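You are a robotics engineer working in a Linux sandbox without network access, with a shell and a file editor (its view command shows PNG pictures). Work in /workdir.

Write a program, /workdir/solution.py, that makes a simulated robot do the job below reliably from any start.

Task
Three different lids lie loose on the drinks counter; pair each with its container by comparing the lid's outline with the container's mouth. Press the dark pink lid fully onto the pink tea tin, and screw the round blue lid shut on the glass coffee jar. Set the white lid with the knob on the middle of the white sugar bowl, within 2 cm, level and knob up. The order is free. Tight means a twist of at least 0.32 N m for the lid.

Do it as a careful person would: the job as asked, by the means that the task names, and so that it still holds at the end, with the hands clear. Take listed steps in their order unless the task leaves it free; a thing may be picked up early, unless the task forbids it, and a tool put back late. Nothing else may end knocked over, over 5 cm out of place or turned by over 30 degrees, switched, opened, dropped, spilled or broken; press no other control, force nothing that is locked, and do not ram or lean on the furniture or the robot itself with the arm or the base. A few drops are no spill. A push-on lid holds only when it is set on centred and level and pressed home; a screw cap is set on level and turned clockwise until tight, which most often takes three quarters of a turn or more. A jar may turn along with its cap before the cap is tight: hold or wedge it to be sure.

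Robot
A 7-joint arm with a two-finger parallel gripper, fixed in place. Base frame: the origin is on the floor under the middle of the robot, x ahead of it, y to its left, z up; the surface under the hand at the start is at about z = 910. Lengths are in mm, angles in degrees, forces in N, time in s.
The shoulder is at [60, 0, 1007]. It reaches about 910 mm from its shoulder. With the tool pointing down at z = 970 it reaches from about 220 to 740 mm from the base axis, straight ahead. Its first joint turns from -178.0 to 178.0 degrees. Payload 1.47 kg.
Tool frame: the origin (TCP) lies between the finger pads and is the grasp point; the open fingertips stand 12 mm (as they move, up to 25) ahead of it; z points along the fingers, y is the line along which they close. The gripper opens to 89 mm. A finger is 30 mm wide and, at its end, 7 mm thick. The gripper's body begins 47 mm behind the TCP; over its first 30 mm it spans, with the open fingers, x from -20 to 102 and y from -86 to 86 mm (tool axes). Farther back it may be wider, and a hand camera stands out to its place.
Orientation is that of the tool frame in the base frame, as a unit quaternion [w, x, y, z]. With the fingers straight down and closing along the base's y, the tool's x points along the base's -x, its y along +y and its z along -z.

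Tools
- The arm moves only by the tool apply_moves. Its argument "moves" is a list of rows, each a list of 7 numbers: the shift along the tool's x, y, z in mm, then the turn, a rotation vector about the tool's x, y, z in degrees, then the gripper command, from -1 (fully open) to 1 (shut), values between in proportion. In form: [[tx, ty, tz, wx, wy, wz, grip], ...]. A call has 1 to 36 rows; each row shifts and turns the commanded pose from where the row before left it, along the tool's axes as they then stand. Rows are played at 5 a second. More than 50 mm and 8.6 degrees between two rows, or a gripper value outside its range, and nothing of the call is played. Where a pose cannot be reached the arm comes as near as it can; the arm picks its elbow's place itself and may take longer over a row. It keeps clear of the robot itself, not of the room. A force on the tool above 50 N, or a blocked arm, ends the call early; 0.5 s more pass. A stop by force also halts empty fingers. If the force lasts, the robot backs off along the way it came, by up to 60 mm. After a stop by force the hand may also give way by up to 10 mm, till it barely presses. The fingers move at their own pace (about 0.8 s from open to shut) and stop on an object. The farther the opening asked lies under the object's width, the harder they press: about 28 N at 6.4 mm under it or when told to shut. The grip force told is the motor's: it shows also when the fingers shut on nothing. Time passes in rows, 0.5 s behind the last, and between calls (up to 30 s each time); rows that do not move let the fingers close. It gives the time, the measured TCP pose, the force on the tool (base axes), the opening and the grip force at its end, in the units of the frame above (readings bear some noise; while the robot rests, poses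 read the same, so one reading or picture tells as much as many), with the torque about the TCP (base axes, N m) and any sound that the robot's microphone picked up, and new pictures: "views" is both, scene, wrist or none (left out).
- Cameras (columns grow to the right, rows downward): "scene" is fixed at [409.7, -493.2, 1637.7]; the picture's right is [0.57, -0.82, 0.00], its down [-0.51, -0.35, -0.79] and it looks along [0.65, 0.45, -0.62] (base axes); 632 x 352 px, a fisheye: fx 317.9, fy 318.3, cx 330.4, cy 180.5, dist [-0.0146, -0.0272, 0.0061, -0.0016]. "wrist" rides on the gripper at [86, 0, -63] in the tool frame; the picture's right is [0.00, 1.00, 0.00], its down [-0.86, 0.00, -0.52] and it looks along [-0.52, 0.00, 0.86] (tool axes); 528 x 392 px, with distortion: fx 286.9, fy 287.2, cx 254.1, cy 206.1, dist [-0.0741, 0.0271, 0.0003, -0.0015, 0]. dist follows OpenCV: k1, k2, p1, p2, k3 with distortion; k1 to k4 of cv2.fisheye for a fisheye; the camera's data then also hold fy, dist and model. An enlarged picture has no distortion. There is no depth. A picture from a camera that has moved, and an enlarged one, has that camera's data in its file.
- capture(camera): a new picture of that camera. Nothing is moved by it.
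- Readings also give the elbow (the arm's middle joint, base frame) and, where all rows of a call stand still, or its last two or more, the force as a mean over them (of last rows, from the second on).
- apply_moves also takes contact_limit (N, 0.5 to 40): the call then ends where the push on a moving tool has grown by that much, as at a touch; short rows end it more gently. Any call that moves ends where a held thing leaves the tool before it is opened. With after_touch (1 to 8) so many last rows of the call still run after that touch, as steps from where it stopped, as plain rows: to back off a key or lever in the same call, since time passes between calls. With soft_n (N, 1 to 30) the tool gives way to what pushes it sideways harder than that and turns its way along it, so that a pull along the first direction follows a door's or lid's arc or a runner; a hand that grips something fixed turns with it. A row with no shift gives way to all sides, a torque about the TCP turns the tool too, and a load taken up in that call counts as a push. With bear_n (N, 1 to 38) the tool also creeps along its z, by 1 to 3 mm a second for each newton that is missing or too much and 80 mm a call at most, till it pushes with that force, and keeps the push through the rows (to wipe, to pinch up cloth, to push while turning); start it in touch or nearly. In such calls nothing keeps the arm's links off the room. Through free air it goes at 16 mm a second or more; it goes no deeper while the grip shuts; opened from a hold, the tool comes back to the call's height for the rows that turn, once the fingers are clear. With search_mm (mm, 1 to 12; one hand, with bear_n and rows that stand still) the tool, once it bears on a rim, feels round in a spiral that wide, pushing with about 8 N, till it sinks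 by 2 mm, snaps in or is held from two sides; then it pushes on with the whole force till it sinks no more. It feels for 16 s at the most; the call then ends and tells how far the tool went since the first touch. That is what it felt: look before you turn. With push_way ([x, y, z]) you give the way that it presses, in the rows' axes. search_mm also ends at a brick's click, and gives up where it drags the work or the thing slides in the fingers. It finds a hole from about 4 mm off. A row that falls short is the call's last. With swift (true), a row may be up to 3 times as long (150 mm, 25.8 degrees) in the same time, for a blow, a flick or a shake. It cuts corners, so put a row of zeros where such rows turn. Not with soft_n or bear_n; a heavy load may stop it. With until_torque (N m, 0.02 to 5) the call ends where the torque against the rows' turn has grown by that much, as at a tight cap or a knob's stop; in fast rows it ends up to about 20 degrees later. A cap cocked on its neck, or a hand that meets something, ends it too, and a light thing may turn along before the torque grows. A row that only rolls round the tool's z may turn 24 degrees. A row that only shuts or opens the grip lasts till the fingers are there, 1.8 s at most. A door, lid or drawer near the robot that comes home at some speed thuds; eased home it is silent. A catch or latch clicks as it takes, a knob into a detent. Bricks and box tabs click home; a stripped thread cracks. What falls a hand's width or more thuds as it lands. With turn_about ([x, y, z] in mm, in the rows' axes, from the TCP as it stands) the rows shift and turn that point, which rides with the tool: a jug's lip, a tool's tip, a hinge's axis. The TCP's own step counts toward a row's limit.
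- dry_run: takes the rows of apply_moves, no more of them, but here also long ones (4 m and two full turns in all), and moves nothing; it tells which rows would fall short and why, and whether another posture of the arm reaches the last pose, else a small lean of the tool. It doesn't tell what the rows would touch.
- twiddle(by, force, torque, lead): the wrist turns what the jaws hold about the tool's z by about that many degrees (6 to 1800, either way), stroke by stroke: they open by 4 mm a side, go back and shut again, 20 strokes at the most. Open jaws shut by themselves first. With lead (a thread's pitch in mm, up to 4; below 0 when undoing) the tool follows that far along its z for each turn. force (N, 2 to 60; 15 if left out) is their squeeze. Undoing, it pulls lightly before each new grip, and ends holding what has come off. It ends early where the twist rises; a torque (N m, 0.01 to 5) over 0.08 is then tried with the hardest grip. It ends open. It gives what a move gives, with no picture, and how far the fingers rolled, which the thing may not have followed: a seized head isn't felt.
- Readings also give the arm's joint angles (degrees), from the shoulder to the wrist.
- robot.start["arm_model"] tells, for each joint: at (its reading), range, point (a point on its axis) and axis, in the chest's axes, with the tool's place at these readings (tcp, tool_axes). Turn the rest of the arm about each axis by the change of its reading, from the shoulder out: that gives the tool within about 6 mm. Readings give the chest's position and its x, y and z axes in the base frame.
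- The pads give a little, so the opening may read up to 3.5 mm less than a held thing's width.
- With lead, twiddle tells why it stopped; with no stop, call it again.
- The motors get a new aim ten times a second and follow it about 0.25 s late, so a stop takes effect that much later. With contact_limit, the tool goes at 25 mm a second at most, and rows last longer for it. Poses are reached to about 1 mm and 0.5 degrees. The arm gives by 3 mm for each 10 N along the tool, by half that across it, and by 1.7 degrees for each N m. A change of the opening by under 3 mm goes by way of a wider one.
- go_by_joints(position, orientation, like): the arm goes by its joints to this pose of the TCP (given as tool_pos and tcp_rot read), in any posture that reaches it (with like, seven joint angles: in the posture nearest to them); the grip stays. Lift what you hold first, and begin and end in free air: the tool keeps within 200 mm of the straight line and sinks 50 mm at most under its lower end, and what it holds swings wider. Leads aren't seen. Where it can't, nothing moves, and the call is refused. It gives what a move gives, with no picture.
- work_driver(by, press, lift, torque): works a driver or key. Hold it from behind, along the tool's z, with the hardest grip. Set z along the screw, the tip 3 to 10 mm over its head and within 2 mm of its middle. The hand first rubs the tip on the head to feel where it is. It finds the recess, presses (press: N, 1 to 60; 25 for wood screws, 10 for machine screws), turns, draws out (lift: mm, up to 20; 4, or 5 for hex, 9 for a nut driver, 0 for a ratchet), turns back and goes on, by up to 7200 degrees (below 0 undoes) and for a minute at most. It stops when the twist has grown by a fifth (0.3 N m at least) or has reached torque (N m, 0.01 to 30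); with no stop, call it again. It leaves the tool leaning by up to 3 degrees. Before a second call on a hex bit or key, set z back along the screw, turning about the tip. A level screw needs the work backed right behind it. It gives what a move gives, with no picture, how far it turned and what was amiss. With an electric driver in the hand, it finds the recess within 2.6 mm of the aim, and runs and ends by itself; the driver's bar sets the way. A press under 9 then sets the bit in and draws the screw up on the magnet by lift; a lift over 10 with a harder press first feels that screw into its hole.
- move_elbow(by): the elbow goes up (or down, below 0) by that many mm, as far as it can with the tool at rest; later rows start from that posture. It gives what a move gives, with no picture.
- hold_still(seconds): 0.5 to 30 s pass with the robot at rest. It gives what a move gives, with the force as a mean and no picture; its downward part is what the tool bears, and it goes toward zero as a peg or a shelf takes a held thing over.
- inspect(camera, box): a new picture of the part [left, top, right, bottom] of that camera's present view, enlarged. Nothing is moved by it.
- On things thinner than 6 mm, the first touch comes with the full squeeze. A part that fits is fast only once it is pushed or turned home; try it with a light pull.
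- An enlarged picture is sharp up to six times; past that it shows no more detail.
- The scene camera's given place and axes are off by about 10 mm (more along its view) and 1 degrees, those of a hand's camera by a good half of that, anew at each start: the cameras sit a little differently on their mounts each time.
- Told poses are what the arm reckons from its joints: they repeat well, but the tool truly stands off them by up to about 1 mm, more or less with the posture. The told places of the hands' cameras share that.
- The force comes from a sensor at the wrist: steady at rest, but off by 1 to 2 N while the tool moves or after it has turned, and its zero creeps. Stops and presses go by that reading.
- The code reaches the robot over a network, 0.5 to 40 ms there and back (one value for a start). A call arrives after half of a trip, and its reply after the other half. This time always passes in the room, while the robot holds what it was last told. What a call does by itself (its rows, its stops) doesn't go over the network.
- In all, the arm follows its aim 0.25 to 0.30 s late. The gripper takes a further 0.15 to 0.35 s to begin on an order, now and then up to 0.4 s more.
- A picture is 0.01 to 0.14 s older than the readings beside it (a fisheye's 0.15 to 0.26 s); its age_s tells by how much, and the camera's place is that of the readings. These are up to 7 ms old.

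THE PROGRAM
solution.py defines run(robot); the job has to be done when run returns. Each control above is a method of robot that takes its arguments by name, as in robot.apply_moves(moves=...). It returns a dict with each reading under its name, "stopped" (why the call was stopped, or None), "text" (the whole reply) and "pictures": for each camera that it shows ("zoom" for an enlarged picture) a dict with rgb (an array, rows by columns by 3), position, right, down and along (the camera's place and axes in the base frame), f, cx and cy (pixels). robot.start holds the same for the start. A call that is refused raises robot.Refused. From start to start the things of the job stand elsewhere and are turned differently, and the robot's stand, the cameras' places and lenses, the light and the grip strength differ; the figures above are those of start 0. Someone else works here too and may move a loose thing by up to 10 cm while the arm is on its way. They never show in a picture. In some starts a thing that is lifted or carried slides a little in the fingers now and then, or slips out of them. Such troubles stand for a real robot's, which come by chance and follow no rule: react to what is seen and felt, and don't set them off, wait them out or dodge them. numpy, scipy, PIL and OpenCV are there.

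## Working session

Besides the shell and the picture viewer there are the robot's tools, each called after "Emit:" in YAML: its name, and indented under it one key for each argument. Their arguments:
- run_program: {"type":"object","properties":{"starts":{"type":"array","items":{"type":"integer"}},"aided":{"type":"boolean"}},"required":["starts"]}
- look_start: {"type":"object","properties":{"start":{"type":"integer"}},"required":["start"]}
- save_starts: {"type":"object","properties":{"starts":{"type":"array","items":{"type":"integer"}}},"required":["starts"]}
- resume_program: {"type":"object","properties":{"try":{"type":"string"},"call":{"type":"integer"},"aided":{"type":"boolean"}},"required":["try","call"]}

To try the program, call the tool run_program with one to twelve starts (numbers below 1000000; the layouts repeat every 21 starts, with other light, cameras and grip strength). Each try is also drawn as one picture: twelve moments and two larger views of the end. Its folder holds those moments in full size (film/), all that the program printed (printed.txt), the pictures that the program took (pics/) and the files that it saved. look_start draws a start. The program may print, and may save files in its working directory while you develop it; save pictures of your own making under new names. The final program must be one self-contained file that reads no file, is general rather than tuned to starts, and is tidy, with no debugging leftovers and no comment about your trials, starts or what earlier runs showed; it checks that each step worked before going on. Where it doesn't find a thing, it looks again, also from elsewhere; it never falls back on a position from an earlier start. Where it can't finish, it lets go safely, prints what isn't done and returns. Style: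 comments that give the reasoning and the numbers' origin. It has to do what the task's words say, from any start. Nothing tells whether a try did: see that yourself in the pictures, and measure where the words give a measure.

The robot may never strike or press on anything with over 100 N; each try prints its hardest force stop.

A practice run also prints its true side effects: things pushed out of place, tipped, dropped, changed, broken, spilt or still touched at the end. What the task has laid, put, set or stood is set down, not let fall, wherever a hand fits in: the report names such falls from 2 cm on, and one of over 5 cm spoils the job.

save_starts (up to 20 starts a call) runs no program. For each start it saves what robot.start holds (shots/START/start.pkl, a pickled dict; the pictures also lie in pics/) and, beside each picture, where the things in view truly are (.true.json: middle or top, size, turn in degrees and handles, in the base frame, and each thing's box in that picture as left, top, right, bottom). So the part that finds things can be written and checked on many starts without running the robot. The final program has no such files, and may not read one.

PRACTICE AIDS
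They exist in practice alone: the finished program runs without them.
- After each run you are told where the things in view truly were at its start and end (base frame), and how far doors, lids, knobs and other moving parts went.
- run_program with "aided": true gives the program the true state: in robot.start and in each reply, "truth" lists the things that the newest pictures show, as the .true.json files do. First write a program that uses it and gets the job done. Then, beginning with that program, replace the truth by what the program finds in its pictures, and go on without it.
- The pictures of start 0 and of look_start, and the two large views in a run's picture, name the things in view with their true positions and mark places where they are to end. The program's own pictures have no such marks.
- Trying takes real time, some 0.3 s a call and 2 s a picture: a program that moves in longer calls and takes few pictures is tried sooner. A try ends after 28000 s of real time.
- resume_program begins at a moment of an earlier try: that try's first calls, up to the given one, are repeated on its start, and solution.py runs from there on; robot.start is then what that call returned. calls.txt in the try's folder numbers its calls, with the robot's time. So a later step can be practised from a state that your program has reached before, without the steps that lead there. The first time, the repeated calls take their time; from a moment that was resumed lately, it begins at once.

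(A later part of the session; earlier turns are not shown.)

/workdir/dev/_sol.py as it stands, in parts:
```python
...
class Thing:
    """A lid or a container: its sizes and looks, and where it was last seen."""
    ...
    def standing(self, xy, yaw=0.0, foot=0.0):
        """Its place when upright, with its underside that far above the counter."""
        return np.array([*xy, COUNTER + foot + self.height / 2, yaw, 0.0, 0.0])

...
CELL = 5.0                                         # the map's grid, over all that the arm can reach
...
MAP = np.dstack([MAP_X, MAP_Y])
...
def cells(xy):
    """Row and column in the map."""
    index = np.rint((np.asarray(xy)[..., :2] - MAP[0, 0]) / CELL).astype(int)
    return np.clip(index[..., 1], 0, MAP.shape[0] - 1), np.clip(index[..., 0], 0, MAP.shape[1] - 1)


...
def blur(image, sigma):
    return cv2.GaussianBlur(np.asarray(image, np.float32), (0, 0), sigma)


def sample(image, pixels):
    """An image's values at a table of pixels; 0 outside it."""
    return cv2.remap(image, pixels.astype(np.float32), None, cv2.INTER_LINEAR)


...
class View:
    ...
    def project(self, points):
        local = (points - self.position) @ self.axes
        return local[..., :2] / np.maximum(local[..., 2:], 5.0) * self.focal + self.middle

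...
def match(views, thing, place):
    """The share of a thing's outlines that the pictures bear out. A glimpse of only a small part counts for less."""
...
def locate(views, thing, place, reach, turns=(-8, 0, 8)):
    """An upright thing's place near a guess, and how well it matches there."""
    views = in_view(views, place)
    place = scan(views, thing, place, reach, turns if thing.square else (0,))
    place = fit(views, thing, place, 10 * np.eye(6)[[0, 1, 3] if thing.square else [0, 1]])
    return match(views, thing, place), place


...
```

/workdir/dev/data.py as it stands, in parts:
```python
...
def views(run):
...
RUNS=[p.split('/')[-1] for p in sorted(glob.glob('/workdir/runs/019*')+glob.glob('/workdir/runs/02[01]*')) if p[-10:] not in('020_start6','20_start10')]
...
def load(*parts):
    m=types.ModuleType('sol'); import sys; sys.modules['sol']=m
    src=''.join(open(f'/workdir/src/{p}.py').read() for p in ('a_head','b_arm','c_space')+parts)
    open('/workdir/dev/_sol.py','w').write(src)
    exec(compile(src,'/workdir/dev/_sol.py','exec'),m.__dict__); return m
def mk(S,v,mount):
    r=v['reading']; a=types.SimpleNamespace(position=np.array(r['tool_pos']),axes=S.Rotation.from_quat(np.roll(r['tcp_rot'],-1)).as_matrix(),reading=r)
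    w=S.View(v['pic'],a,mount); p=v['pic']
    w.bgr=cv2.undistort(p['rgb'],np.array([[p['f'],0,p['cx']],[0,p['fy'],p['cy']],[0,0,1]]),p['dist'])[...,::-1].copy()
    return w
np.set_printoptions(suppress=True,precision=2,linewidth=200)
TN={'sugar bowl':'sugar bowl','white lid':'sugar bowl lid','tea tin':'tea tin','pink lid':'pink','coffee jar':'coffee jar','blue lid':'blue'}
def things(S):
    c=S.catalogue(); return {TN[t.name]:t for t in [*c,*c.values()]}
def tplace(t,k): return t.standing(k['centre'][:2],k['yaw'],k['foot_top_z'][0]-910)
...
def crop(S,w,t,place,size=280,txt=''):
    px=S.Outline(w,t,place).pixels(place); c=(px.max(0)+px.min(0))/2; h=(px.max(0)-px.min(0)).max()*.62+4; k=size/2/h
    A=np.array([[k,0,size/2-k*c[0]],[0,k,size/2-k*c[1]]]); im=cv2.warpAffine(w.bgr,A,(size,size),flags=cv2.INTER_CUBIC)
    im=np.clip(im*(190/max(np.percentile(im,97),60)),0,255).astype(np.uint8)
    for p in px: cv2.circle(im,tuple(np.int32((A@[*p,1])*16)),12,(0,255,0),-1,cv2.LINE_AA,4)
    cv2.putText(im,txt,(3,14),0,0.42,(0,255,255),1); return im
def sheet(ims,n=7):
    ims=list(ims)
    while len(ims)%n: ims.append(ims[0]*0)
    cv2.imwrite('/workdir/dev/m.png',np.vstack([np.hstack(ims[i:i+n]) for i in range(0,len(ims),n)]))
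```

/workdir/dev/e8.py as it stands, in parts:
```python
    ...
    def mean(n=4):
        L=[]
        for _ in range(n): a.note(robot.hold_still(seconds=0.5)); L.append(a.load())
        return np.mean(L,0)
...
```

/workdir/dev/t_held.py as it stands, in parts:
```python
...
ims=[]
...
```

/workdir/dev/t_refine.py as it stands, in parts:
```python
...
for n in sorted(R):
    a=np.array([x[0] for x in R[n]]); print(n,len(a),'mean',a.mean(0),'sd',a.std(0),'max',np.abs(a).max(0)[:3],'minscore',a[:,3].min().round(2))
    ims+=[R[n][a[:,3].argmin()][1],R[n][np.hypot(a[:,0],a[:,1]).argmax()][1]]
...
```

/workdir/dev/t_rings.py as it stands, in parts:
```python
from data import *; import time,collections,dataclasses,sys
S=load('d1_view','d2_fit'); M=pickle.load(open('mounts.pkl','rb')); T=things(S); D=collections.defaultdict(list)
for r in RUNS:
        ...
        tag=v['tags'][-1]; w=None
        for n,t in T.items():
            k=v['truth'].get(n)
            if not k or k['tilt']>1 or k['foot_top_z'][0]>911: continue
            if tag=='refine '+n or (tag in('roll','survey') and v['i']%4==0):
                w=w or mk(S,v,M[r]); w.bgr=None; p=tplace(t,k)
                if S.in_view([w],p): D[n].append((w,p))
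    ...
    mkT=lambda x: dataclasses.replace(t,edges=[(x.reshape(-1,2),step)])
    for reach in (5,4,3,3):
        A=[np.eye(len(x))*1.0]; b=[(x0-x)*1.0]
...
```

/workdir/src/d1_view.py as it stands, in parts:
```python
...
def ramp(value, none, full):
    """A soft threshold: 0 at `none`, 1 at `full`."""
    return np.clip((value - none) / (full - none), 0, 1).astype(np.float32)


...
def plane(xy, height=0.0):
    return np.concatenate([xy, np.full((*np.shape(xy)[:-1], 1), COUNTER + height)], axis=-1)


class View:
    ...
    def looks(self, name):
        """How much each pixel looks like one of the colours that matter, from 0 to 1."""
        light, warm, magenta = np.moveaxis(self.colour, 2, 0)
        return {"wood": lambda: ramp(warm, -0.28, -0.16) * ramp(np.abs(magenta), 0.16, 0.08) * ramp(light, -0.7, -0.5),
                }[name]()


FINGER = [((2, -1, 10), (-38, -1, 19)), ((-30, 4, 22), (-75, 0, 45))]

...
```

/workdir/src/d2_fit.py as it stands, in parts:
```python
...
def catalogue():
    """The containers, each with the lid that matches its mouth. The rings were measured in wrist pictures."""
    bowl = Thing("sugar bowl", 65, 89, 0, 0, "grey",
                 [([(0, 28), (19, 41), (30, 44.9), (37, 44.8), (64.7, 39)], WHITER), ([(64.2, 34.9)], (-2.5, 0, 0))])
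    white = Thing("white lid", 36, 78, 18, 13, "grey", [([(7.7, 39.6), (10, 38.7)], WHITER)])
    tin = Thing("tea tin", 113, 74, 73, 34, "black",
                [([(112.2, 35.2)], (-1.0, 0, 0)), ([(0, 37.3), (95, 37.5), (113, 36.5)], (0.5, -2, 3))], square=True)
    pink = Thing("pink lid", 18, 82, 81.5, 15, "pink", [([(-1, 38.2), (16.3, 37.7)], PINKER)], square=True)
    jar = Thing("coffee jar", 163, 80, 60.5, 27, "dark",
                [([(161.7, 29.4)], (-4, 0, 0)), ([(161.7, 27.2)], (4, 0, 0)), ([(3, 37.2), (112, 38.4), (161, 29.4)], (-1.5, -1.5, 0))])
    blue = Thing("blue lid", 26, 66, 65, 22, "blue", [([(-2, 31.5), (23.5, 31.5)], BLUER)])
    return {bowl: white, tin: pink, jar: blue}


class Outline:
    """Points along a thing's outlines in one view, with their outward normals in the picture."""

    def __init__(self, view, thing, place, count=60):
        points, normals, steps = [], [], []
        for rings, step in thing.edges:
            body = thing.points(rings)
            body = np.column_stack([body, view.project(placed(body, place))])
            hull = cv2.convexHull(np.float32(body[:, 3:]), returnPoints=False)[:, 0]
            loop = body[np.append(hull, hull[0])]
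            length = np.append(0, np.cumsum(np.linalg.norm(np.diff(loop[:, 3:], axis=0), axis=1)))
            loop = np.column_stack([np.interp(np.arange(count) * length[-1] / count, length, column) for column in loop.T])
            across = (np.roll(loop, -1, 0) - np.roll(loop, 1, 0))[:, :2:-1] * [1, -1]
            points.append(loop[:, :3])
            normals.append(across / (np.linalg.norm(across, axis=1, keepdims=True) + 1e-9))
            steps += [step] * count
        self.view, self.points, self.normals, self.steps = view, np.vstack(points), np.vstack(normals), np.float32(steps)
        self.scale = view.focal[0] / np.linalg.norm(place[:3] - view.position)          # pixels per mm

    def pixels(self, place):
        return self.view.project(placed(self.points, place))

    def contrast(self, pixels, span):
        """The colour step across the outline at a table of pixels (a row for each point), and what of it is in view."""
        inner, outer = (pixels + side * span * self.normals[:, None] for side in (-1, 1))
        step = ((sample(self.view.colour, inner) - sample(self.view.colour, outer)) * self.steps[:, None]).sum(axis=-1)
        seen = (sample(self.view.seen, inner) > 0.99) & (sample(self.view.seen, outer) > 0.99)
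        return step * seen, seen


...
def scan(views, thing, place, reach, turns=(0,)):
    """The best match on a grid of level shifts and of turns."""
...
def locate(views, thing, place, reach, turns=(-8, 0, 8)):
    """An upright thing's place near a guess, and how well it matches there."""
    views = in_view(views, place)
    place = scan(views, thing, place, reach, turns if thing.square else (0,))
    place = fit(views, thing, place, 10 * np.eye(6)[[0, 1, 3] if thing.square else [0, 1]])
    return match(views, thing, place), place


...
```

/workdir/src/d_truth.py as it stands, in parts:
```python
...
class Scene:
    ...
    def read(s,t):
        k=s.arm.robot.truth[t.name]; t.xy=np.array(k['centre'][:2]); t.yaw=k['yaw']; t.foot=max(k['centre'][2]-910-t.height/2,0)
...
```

View /workdir/dev/m.png

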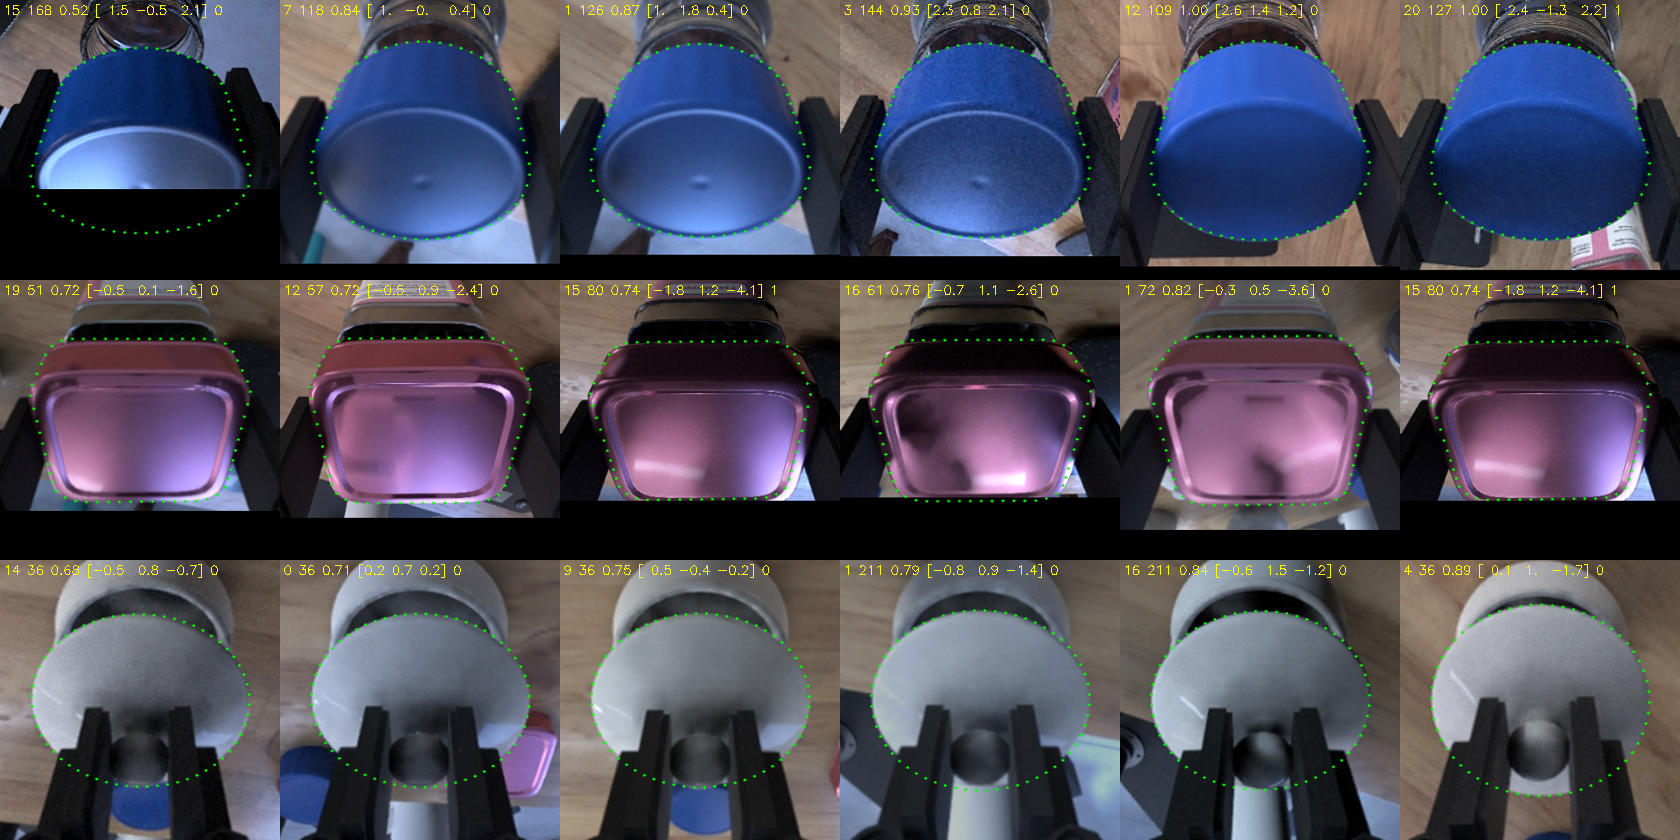

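```bash
cd /workdir/dev && python3 - <<'E'
s=open('t_rings.py').read()
s=s.replace("""if not k or k['tilt']>1 or k['foot_top_z'][0]>911: continue
            if tag=='refine '+n or (tag in('roll','survey') and v['i']%4==0):""","""if not k or k['tilt']>1 or n not in('pink','blue','sugar bowl lid'): continue
            if tag=='held '+n or (tag=='refine '+n and (k['foot_top_z'][0]<911 or v['i']%3==0)):""").replace("p=tplace(t,k)","p=tplace(t,k); p[2]=(sum(k['foot_top_z'])+k['centre'][2])/3")
open('t_rings2.py','w').write(s)
E
python3 t_rings2.py
cat > t_jar.py <<'E'
from data import *; import time,collections,dataclasses
S=load('d1_view','d2_fit'); M=pickle.load(open('mounts.pkl','rb')); T=things(S); rng=np.random.default_rng(0); D=[]
t=T['coffee jar']
for r in RUNS:
    for v in views(r):
        if v['tags'][-1]=='refine coffee jar': D.append((r,mk(S,v,M[r]),tplace(t,v['truth']['coffee jar'])))
up=[d for d in D if d[1].tool[1][2,2]<-.99]; ln=[d for d in D if d[1].tool[1][2,2]>=-.99]
g=np.arange(-60,60,.2); ims=[]
for grp in (up,ln):
    A=[]
    for r,w,p in grp:
        a=np.append(-w.tool[1][:2,0]/np.linalg.norm(w.tool[1][:2,0]),0); b=np.cross([0,0,1],a)
        A.append(S.sample(w.colour,w.project(np.array([*p[:2],910+161.7])+g[None,:,None]*b+(g[:,None,None]-15)*a)))
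    m=np.median(A,0); ims+=[np.uint8(np.clip(220+m[...,0]*150,0,255)),np.uint8(np.clip(200+m[...,1]*300,0,255))]
sheet([cv2.resize(i,(480,480)) for i in ims],4)
E=t.edges
for name,edges in dict(all=E,rim=E[:2],outer=E[:1],body=E[2:],ob=[E[0],E[2]]).items():
  for grp in (up,ln):
    o=[]
    for r,w,p in grp:
        sc,q=S.locate([w],dataclasses.replace(t,edges=edges),p+[*rng.uniform(-5,5,2),0,0,0,0],10); d=-w.tool[1][:2,0]; d=d/np.linalg.norm(d); e=q-p
        o.append([e[:2]@d,e[:2]@[-d[1],d[0]],sc])
    a=np.array(o); print(name,len(a),'mean',a.mean(0),'sd',a.std(0),'max',np.abs(a).max(0)[:2],'minscore',a[:,2].min().round(2))
E
python3 t_jar.py
```

```text
sugar bowl 0 [ 0.  28.  19.  41.  30.  44.9 37.  44.8 64.7 39. ] -> [ 0.  28.  19.  41.  30.  44.9 37.  44.8 64.7 39. ] match nan
sugar bowl 0 [64.2 34.9] -> [64.2 34.9] match nan
tea tin 0 [112.2  35.2] -> [112.2  35.2] match nan
tea tin 0 [  0.   37.3  95.   37.5 113.   36.5] -> [  0.   37.3  95.   37.5 113.   36.5] match nan
coffee jar 0 [161.7  29.4] -> [161.7  29.4] match nan
coffee jar 0 [161.7  27.2] -> [161.7  27.2] match nan
coffee jar 0 [  3.   37.2 112.   38.4 161.   29.4] -> [  3.   37.2 112.   38.4 161.   29.4] match nan
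sugar bowl lid 45 [ 7.7 39.6 10.  38.7] -> [ 7.2 39.5  9.  39.2] match 0.86
pink 49 [-1.  38.2 16.3 37.7] -> [-3.2 38.  16.4 37.8] match 0.76
blue 65 [-2.  31.5 23.5 31.5] -> [-1.7 32.3 24.  31.4] match 0.83
all 19 mean [-0.22 -0.08  0.64] sd [0.69 0.73 0.08] max [1.35 1.47] minscore 0.46
all 36 mean [-0.73 -0.13  0.84] sd [0.58 0.78 0.1 ] max [2.16 2.08] minscore 0.55
rim 19 mean [-0.76 -0.02  0.7 ] sd [1.75 0.74 0.09] max [7.65 1.46] minscore 0.48
rim 36 mean [-0.75 -0.09  0.87] sd [0.55 0.82 0.1 ] max [2.14 2.09] minscore 0.53
outer 19 mean [-0.32 -0.09  0.82] sd [1.43 0.74 0.12] max [5.79 1.4 ] minscore 0.45
outer 36 mean [-0.34 -0.09  0.88] sd [2.51 0.94 0.1 ] max [14.09  2.45] minscore 0.6
body 19 mean [ 0.42 -0.3   0.56] sd [2.48 0.72 0.09] max [6.53 1.74] minscore 0.36
body 36 mean [-0.5  -0.25  0.87] sd [0.91 0.88 0.13] max [2.82 2.63] minscore 0.53
ob 19 mean [ 0.02 -0.15  0.67] sd [0.67 0.75 0.1 ] max [1.13 1.46] minscore 0.43
ob 36 mean [-0.66 -0.16  0.86] sd [0.69 0.85 0.1 ] max [2.49 2.03] minscore 0.58
numpy/_core/fromnumeric.py:3860: RuntimeWarning: Mean of empty slice.
  return _methods._mean(a, axis=axis, dtype=dtype,
numpy/_core/_methods.py:144: RuntimeWarning: invalid value encountered in scalar divide
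  ret = ret.dtype.type(ret / rcount)
```

View /workdir/dev/m.png

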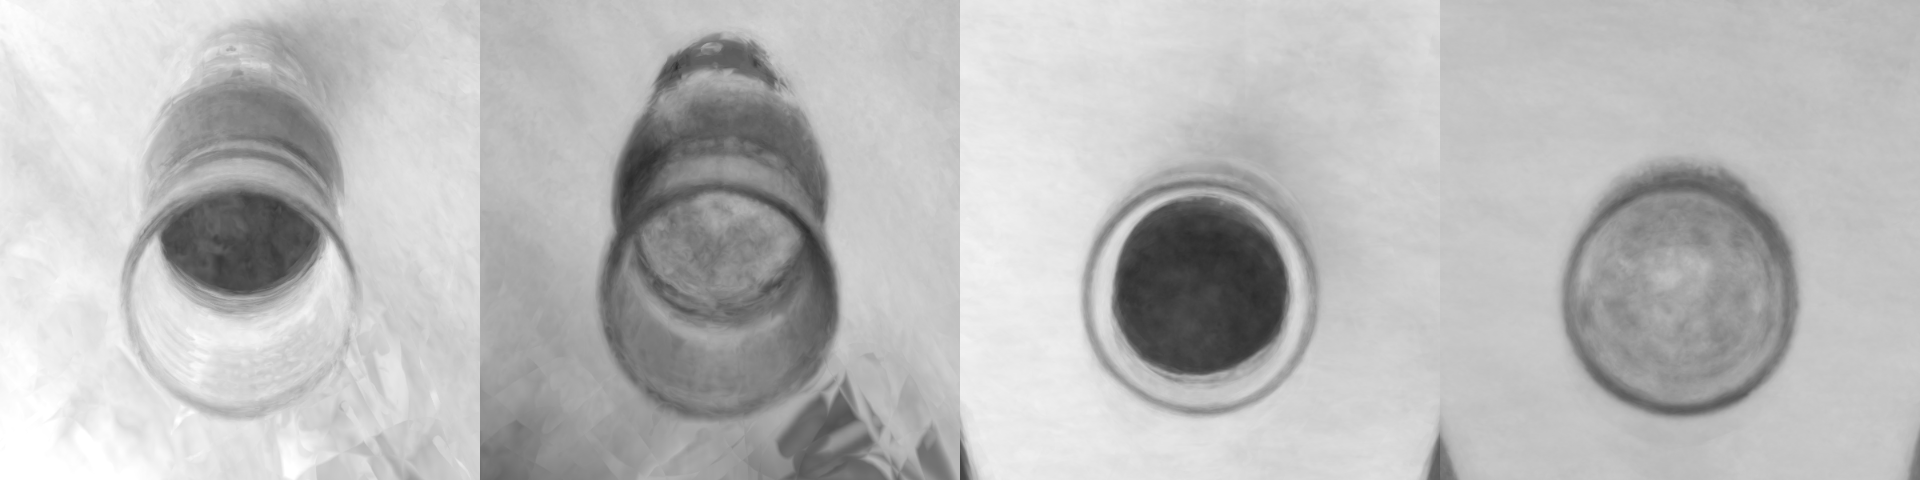

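```bash
cd /workdir/dev && sed -i "s/if tag=='held '+n or (tag=='refine '+n and (k\['foot_top_z'\]\[0\]<911 or v\['i'\]%3==0)):/if tag=='held '+n:/; s/^for n,t in T.items():/for n,t in [(n,T[n]) for n in D]:/; s/for reach in (5,4,3,3)/for reach in (6,5,4,3,3,3,3)/" t_rings2.py && python3 t_rings2.py
cd ..; python3 - <<'E'
s=open('src/d2_fit.py').read()
s=s.replace("(-4, 0, 0)","(-2.5, -3, 0)").replace("(4, 0, 0)","(2.5, 3, 0)")
s=s.replace("""    place = scan(views, thing, place, reach, turns if thing.square else (0,))
""","""    place = scan(views, thing, place, reach, turns if thing.square else (0,))
    place = scan(views, thing, place, reach / 2.5)
""")
open('src/d2_fit.py','w').write(s)
E
cd dev; python3 t_jar.py | head -2; python3 t_rings.py | grep jar
```

```text
sugar bowl lid 18 [ 7.7 39.6 10.  38.7] -> [ 7.2 39.5  9.  39.1] match 0.71
pink 18 [-1.  38.2 16.3 37.7] -> [-3.9 37.9 16.6 37.5] match 0.65
blue 18 [-2.  31.5 23.5 31.5] -> [-2.3 32.1 24.3 31.1] match 0.74
all 19 mean [-0.11 -0.16  0.67] sd [0.67 0.73 0.08] max [1.16 1.5 ] minscore 0.5
all 36 mean [-0.66 -0.16  0.86] sd [0.58 0.78 0.1 ] max [2.18 2.13] minscore 0.53
coffee jar 105 [161.7  29.4] -> [161.6  29.5] match 0.54
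coffee jar 105 [161.7  27.2] -> [161.1  27.4] match 0.4
coffee jar 105 [  3.   37.2 112.   38.4 161.   29.4] -> [  2.5  36.9 109.3  38.1 161.3  29.5] match 0.61
```

```bash
cd /workdir && python3 - <<'E'
s=open('src/d2_fit.py').read()
s=s.replace("[(7.7, 39.6), (10, 38.7)]","[(7.2, 39.5), (9, 39.1)]").replace("[(-1, 38.2), (16.3, 37.7)]","[(-3.5, 37.9), (16.6, 37.5)]").replace("[(-2, 31.5), (23.5, 31.5)]","[(-2.3, 32.1), (24.3, 31.1)]").replace("[(3, 37.2), (112, 38.4), (161, 29.4)]","[(3, 37), (110, 38.2), (161, 29.4)]")
open('src/d2_fit.py','w').write(s)
E
cd dev; python3 t_held.py | grep -v 'm[ia][nx]'; cat > t_carve.py <<'E'
from data import *; import time
S=load('d1_view','d2_fit'); M=pickle.load(open('mounts.pkl','rb')); ims=[]
for r in RUNS[::4]:
    W=[mk(S,v,M[r]) for v in views(r) if v['tags'][0]=='survey']
    w=W[-2]; ims.append(np.hstack([w.bgr,*[cv2.applyColorMap(np.uint8(np.clip(128+S.blur(w.colour[...,k],1)*g,0,255)),cv2.COLORMAP_TURBO) for k,g in ((0,128),(1,320))]]))
cv2.imwrite('m.png',cv2.resize(np.vstack(ims),None,fx=.75,fy=.75,interpolation=cv2.INTER_AREA))
E
python3 t_carve.py
```

```text
ex ey ez dtilt pitch relx rely c2x c2y s2 sc
blue 18 
 mean [ 0.19  0.12  0.05  0.32  0.3  -0.28 -0.08 -0.25  0.04  0.5   0.94] 
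 sd   [0.54 0.85 0.7  0.64 0.81 0.79 0.42 2.77 0.68 0.09 0.11] 
pink 18 
 mean [ 0.07  0.37 -0.27  0.77 -0.13  0.24 -0.18  0.    0.02  0.61  0.86] 
 sd   [0.8  0.76 0.87 0.84 1.18 0.59 0.68 0.42 0.54 0.14 0.06] 
sugar bowl lid 18 
 mean [-0.07  0.2   0.09  0.38 -0.47  0.14  0.03 -0.04 -0.03  0.79  0.81] 
 sd   [0.54 0.6  0.56 0.52 0.5  0.52 0.54 0.29 0.24 0.17 0.07] 
```

View /workdir/dev/m.png

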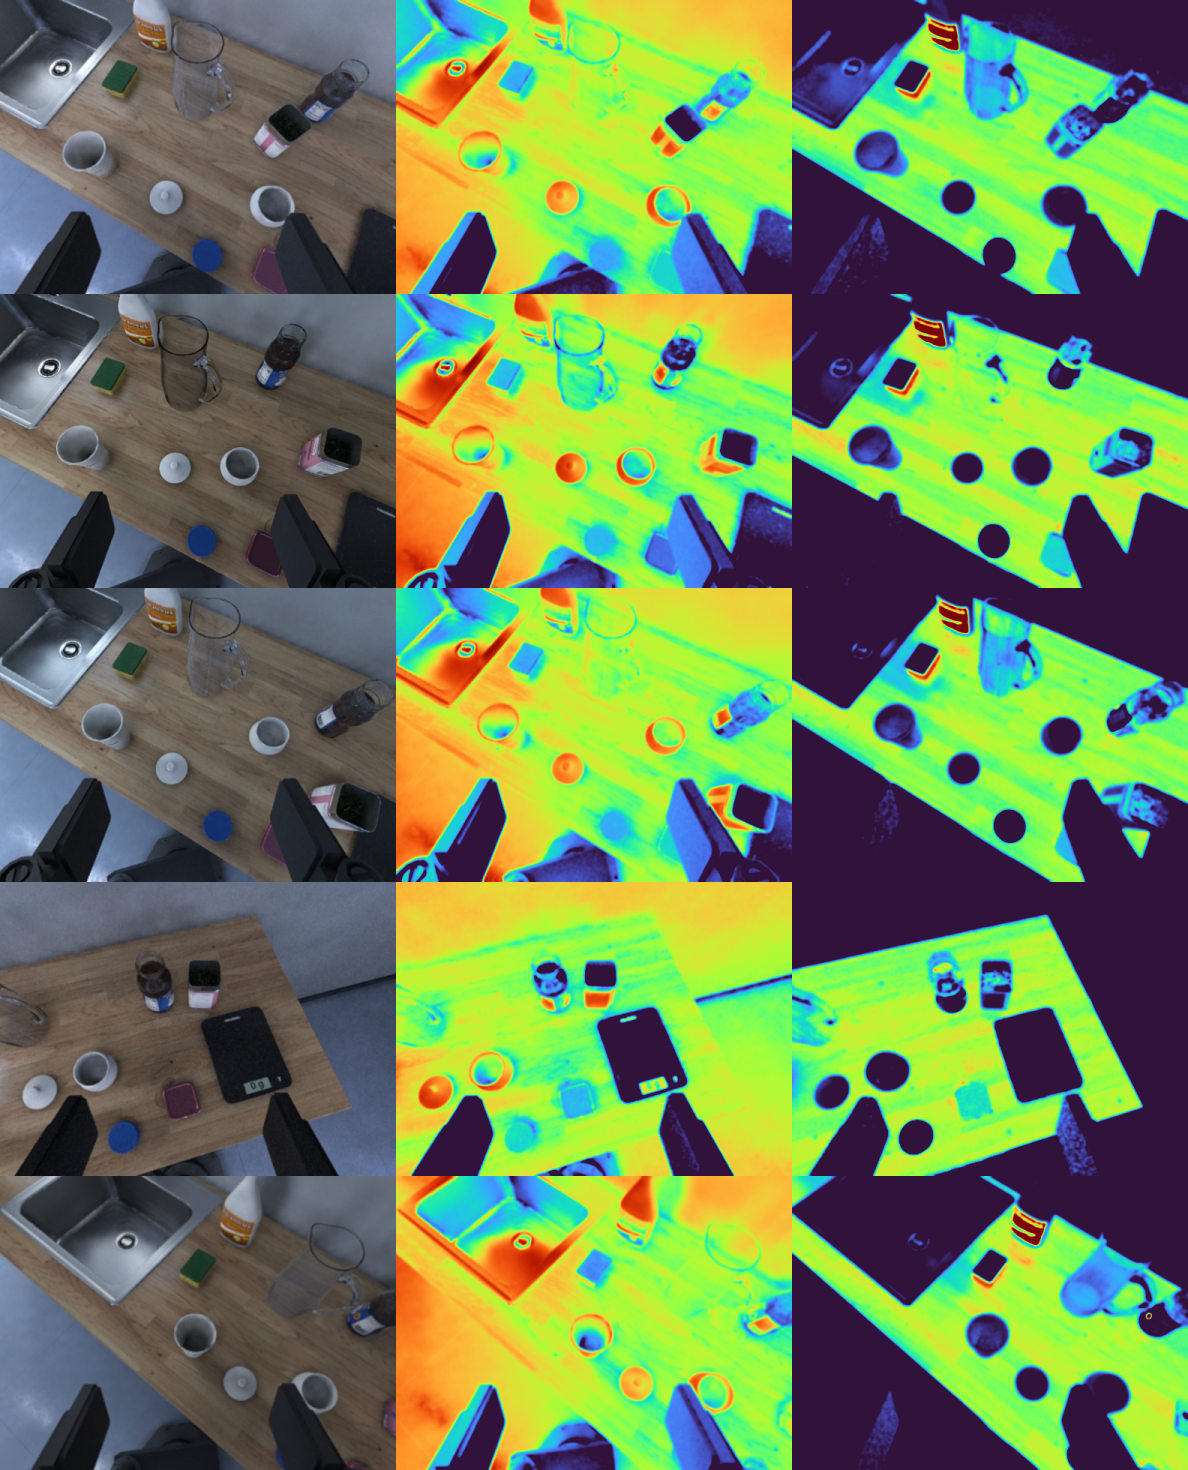

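```bash
cd /workdir && python3 - <<'E'
s=open('src/d1_view.py').read()
a=s.index('        return {"wood"'); b=s.index('FINGER = ')
s=s[:a]+'''        plain = ramp(np.abs(magenta), 0.18, 0.1)
        return {"wood": lambda: ramp(np.abs(warm), 0.26, 0.16) * plain * ramp(light, -0.9, -0.7),
                "grey": lambda: ramp(warm, -0.12, -0.25) * plain * ramp(light, -0.9, -0.4),
                "dark": lambda: ramp(light, -0.2, -1.0),
                "pink": lambda: ramp(magenta, 0.1, 0.25),
                "blue": lambda: ramp(warm, -0.6, -1.1),
                "line": lambda: ramp(cv2.morphologyEx(light, cv2.MORPH_BLACKHAT, np.ones((7, 7))), 0.05, 0.25),
                }[name]()


'''+s[b:]
open('src/d1_view.py','w').write(s)
s=open('src/d2_fit.py').read()
s=s.replace('0, 0, "grey"','0, 0, ("grey", 40, 32)').replace('13, "grey"','13, ("grey", 10, 28)').replace('"black"','("dark", 112, 25)').replace('"pink",','("pink", 12, 28),').replace('27, "dark"','27, ("dark", 100, 20)').replace('"blue",','("blue", 15, 22),')
s=s.replace('''class Outline:''','''def glass_jug():
    """Not part of the job, but tall and so clear that only its rim gives it away."""
    return Thing("jug", 210, 120, 0, 0, ("line", 210, 53), [([(210, 55)], (-4, 0, 0)), ([(210, 51)], (4, 0, 0))])


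class Outline:''')
s+='''def laid_out(views, name, height):
    """Each view's colour laid onto the map at a height, and what of the map it sees."""
    pixels = [view.project(plane(MAP, height)) for view in views]
    seen = np.array([sample(view.seen, at) for view, at in zip(views, pixels)])
    return np.array([sample(blur(view.looks(name), 1), at) for view, at in zip(views, pixels)]) * seen, seen


def spots(views, thing, foot, region, count=4):
    """The likeliest places for a thing: where the views agree on its colour along a ring, but not round that."""
    name, height, ring = thing.colour
    colour, seen = laid_out(views, name, foot + height)
    reach = np.hypot(*np.mgrid[-16:17, -16:17]) * CELL
    inner, outer = (np.exp(-((reach - r) / 4) ** 2) for r in (ring, thing.width / 2 + 15))
    votes = cv2.filter2D(colour.sum(axis=0) / (seen.sum(axis=0) + 0.3), -1, inner / inner.sum() - outer / outer.sum())
    votes *= region
    for _ in range(count):
        xy = MAP.reshape(-1, 2)[votes.argmax()]
        if votes.max() > 0.1:
            yield xy
        votes[np.linalg.norm(MAP - xy, axis=-1) < 40] = 0


def search(views, thing, foot, region):
    """Matches and places of an upright thing in a region, best first."""
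    found = [locate(views, thing, thing.standing(xy, 0, foot), 20, range(0, 90, 10)) for xy in spots(views, thing, foot, region)]
    return sorted(found, key=lambda option: -option[0])


def counter_of(views):
    """The map's cells that show wood, and the counter as the convex hull of their largest patch."""
    wood, seen = laid_out(views, "wood", 0)
    labels, _ = ndimage.label(ndimage.binary_opening(wood.sum(axis=0) > 0.6 * seen.sum(axis=0), np.ones((5, 5))))
    largest = np.argmax(np.bincount(labels.ravel(), minlength=2)[1:]) + 1
    return ndimage.binary_opening(wood.max(axis=0) > 0.6, np.ones((2, 2))), convex(labels == largest)


def convex(mask):
    hull = np.zeros(mask.shape, np.uint8)
    if mask.any():
        cv2.fillConvexPoly(hull, cv2.convexHull(cv2.findNonZero(np.uint8(mask))), 1)
    return hull > 0


'''
open('src/d2_fit.py','w').write(s)
E
cd dev; cat >> data.py <<'E'
def surveys(r):
    out=[]; prev=None
    for v in views(r):
        t=v['tags'][0]
        if t in('survey','resurvey'):
            if prev!=t or (t=='resurvey' and len(out[-1])==3): out.append([])
            out[-1].append(v)
        prev=t
    return out
E
cat > t_search.py <<'E'
from data import *; import time,collections,dataclasses
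S=load('d1_view','d2_fit'); M=pickle.load(open('mounts.pkl','rb')); T=things(S); R=collections.defaultdict(list); J=S.glass_jug(); ims=[]
seat={'sugar bowl lid':58,'pink':99,'blue':142}; lid={'sugar bowl':'sugar bowl lid','tea tin':'pink','coffee jar':'blue'}
for r in RUNS:
    SV=surveys(r)
    for j,V in enumerate([SV[0],SV[-1]]):
        W=[mk(S,v,M[r]) for v in V]; tr=V[-1]['truth']; t0=time.time(); wood,cnt=S.counter_of(W)
        for n,t in T.items():
            k=tr[n]
            for foot in [0]+([seat[n]] if n in seat else []):
                F=S.search(W,t,foot,cnt); there=abs(k['foot_top_z'][0]-910-foot)<6 and k['tilt']<6; cov=n in lid and tr[lid[n]]['foot_top_z'][0]>940
                hit=[(s,p) for s,p in F if np.linalg.norm(p[:2]-k['centre'][:2])<8]
                if there and not cov:
                    R[n,foot,'true'].append(hit[0][0] if hit else -1)
                    if hit: R[n,foot,'err'].append(np.linalg.norm(hit[0][1][:2]-k['centre'][:2]))
                    else: print('miss',r,j,n,foot)
                if cov and hit: R[n,foot,'covered'].append(hit[0][0])
                R[n,foot,'false'].append(max([s for s,p in F if not there or np.linalg.norm(p[:2]-k['centre'][:2])>=8],default=0))
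        F=S.search(W,J,0,cnt)
        if j==0:
            R['jug',0,'true'].append(F[0][0]); R['jug',0,'false'].append(F[1][0] if F[1:] else 0)
            w=min(W,key=lambda w:abs(w.project(F[0][1][:3])[0]-264)); ims.append(crop(S,w,J,F[0][1],200,f'{r[9:]} {F[0][0]:.2f} {len(W)}'))
print(time.time()-t0)
for k in sorted(R): a=np.sort(R[k]); print(k,len(a),a[:3],np.median(a).round(2),a[-3:])
sheet(ims,10)
E
time python3 t_search.py
```

```text
miss 019_start3 0 coffee jar 0
miss 020_start4 1 coffee jar 0
miss 020_start5 0 coffee jar 0
miss 021_start20 0 coffee jar 0
1.940866470336914
('blue', 0, 'err') 21 [0.22 0.23 0.32] 1.19 [1.83 2.97 3.55]
('blue', 0, 'false') 38 [0. 0. 0.] 0.37 [0.5  0.51 0.56]
('blue', 0, 'true') 21 [0.95 0.98 0.99] 1.0 [1. 1. 1.]
('blue', 142, 'err') 17 [0.44 1.38 1.46] 2.54 [4.29 5.04 6.  ]
('blue', 142, 'false') 38 [0. 0. 0.] 0.17 [0.28 0.29 0.47]
('blue', 142, 'true') 17 [0.99 0.99 0.99] 1.0 [1. 1. 1.]
('coffee jar', 0, 'covered') 13 [0.49 0.53 0.53] 0.55 [0.59 0.59 0.6 ]
('coffee jar', 0, 'err') 17 [0.69 0.76 1.  ] 1.64 [2.22 3.23 3.32]
('coffee jar', 0, 'false') 38 [0.16 0.17 0.18] 0.25 [0.34 0.41 0.41]
('coffee jar', 0, 'true') 21 [-1. -1. -1.] 0.49 [0.58 0.6  0.61]
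('jug', 0, 'false') 19 [0. 0. 0.] 0.0 [0.34 0.41 0.42]
('jug', 0, 'true') 19 [0.25 0.35 0.44] 0.49 [0.55 0.55 0.86]
('pink', 0, 'err') 20 [0.21 0.23 0.23] 0.99 [2.49 2.7  2.97]
('pink', 0, 'false') 38 [0. 0. 0.] 0.33 [0.52 0.53 0.63]
('pink', 0, 'true') 20 [1. 1. 1.] 1.0 [1. 1. 1.]
('pink', 99, 'err') 18 [0.49 1.31 1.32] 2.32 [2.9  5.61 5.65]
('pink', 99, 'false') 38 [0. 0. 0.] 0.3 [0.41 0.45 0.71]
('pink', 99, 'true') 18 [0.72 0.85 0.86] 0.93 [0.97 0.98 0.98]
('sugar bowl', 0, 'covered') 18 [0.4  0.48 0.49] 0.5 [0.51 0.51 0.52]
('sugar bowl', 0, 'err') 20 [0.32 0.45 0.45] 0.96 [2.76 2.83 3.39]
('sugar bowl', 0, 'false') 38 [0.17 0.24 0.31] 0.48 [0.54 0.54 0.63]
('sugar bowl', 0, 'true') 20 [0.84 0.85 0.86] 0.92 [0.96 0.99 1.  ]
('sugar bowl lid', 0, 'err') 19 [0.49 0.61 0.62] 0.97 [2.38 2.83 3.18]
('sugar bowl lid', 0, 'false') 38 [0.42 0.44 0.46] 0.67 [0.82 0.83 0.85]
('sugar bowl lid', 0, 'true') 19 [1. 1. 1.] 1.0 [1. 1. 1.]
('sugar bowl lid', 58, 'err') 18 [0.37 0.62 0.8 ] 1.26 [2.41 2.93 5.41]
('sugar bowl lid', 58, 'false') 38 [0.38 0.39 0.4 ] 0.6 [0.69 0.7  0.71]
('sugar bowl lid', 58, 'true') 18 [0.54 0.57 0.58] 0.63 [0.67 0.69 0.72]
('tea tin', 0, 'covered') 4 [0.72 0.81 0.82] 0.81 [0.81 0.82 0.9 ]
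('tea tin', 0, 'err') 20 [0.06 0.41 0.45] 1.49 [2.63 3.33 6.11]
('tea tin', 0, 'false') 38 [0.2  0.21 0.26] 0.31 [0.46 0.46 0.47]
('tea tin', 0, 'true') 20 [0.73 0.78 0.79] 0.81 [0.83 0.83 0.86]
real	1m47.604s
user	1m47.778s
sys	0m3.255s
```

View /workdir/dev/m.png

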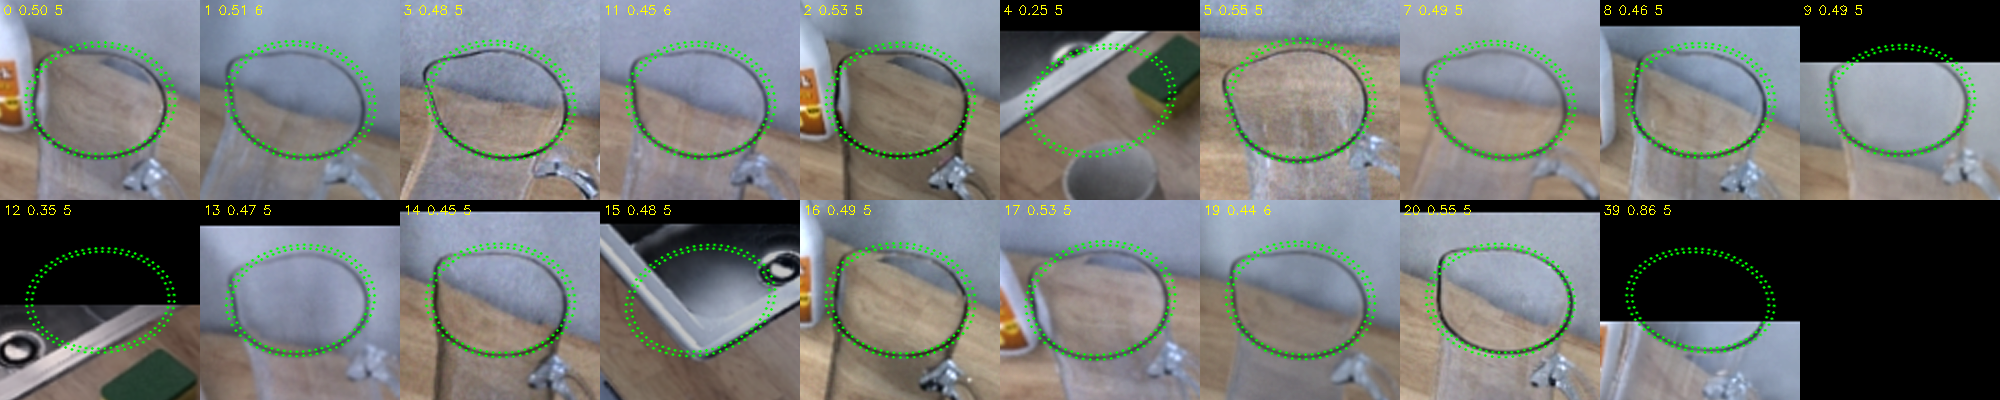

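```bash
cd /workdir/dev; cat > t_jar2.py <<'E'
from data import *; import time,collections,dataclasses
S=load('d1_view','d2_fit'); M=pickle.load(open('mounts.pkl','rb')); T=things(S); ims=[]; bad=[]
t=T['coffee jar']
for r in RUNS:
    V=surveys(r)[0]; W=[mk(S,v,M[r]) for v in V]; tr=V[-1]['truth']; wood,cnt=S.counter_of(W); p=tplace(t,tr['coffee jar'])
    for n in T:
        if n!='coffee jar': cnt&=np.linalg.norm(S.MAP-tr[n]['centre'][:2],axis=-1)>65
    sp=list(S.spots(W,t,0,cnt,8)); d=np.linalg.norm(np.array(sp)-p[:2],axis=1)
    F=[S.locate(W,t,t.standing(x),20) for x in sp]; f=max([f for f in F if np.linalg.norm(f[1][:2]-p[:2])>8],key=lambda f:f[0]); s,q=S.locate(W,t,p,20)
    parts=lambda q:np.array([S.match(W,dataclasses.replace(t,edges=[e]),q) for e in t.edges])
    print(r,'in',cnt[S.cells(p)],'rank',d.argmin(),d.min().round(),parts(q),'false',parts(f[1]))
    for L,(s,q) in ((ims,(s,q)),(bad,f)):
        w=min(W,key=lambda w:abs(w.project(q[:3])[0]-264)); L.append(crop(S,w,t,q,190,f'{r[9:]} {s:.2f}'))
sheet(ims+[ims[0]*0]+bad,10)
E
python3 t_jar2.py
```

```text
019_start0 in True rank 0 25.0 [0.71 0.19 0.71] false [0.26 0.16 0.34]
019_start1 in True rank 0 11.0 [0.92 0.06 0.64] false [0.4  0.12 0.15]
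019_start3 in True rank 6 27.0 [0.5  0.37 0.55] false [0.61 0.22 0.17]
020_start11 in True rank 0 19.0 [0.48 0.41 0.55] false [0.21 0.09 0.37]
020_start2 in True rank 0 21.0 [0.68 0.23 0.8 ] false [0.21 0.18 0.4 ]
020_start4 in True rank 0 15.0 [0.83 0.18 0.78] false [0.29 0.2  0.36]
020_start5 in True rank 3 21.0 [0.9  0.12 0.69] false [0.42 0.2  0.58]
020_start7 in True rank 2 22.0 [0.35 0.26 0.52] false [0.48 0.04 0.21]
020_start8 in True rank 3 21.0 [0.7 0.3 0.7] false [0.37 0.06 0.24]
020_start9 in True rank 0 15.0 [0.31 0.3  0.48] false [0.3  0.12 0.31]
021_start12 in True rank 1 21.0 [0.5  0.37 0.67] false [0.01 0.   0.34]
021_start13 in True rank 1 24.0 [0.34 0.25 0.46] false [0.   0.   0.33]
021_start14 in True rank 2 18.0 [0.91 0.12 0.81] false [0.31 0.2  0.4 ]
021_start15 in True rank 1 15.0 [0.7  0.29 0.7 ] false [0.33 0.16 0.31]
021_start16 in True rank 0 7.0 [0.5  0.25 0.69] false [0.34 0.23 0.19]
021_start17 in True rank 0 21.0 [0.45 0.31 0.56] false [0.3  0.11 0.34]
021_start19 in True rank 0 14.0 [0.47 0.2  0.63] false [0.31 0.15 0.18]
021_start20 in True rank 4 11.0 [0.41 0.35 0.53] false [0.26 0.12 0.38]
021_start39 in True rank 2 22.0 [0.75 0.16 0.73] false [0.29 0.04 0.24]
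```

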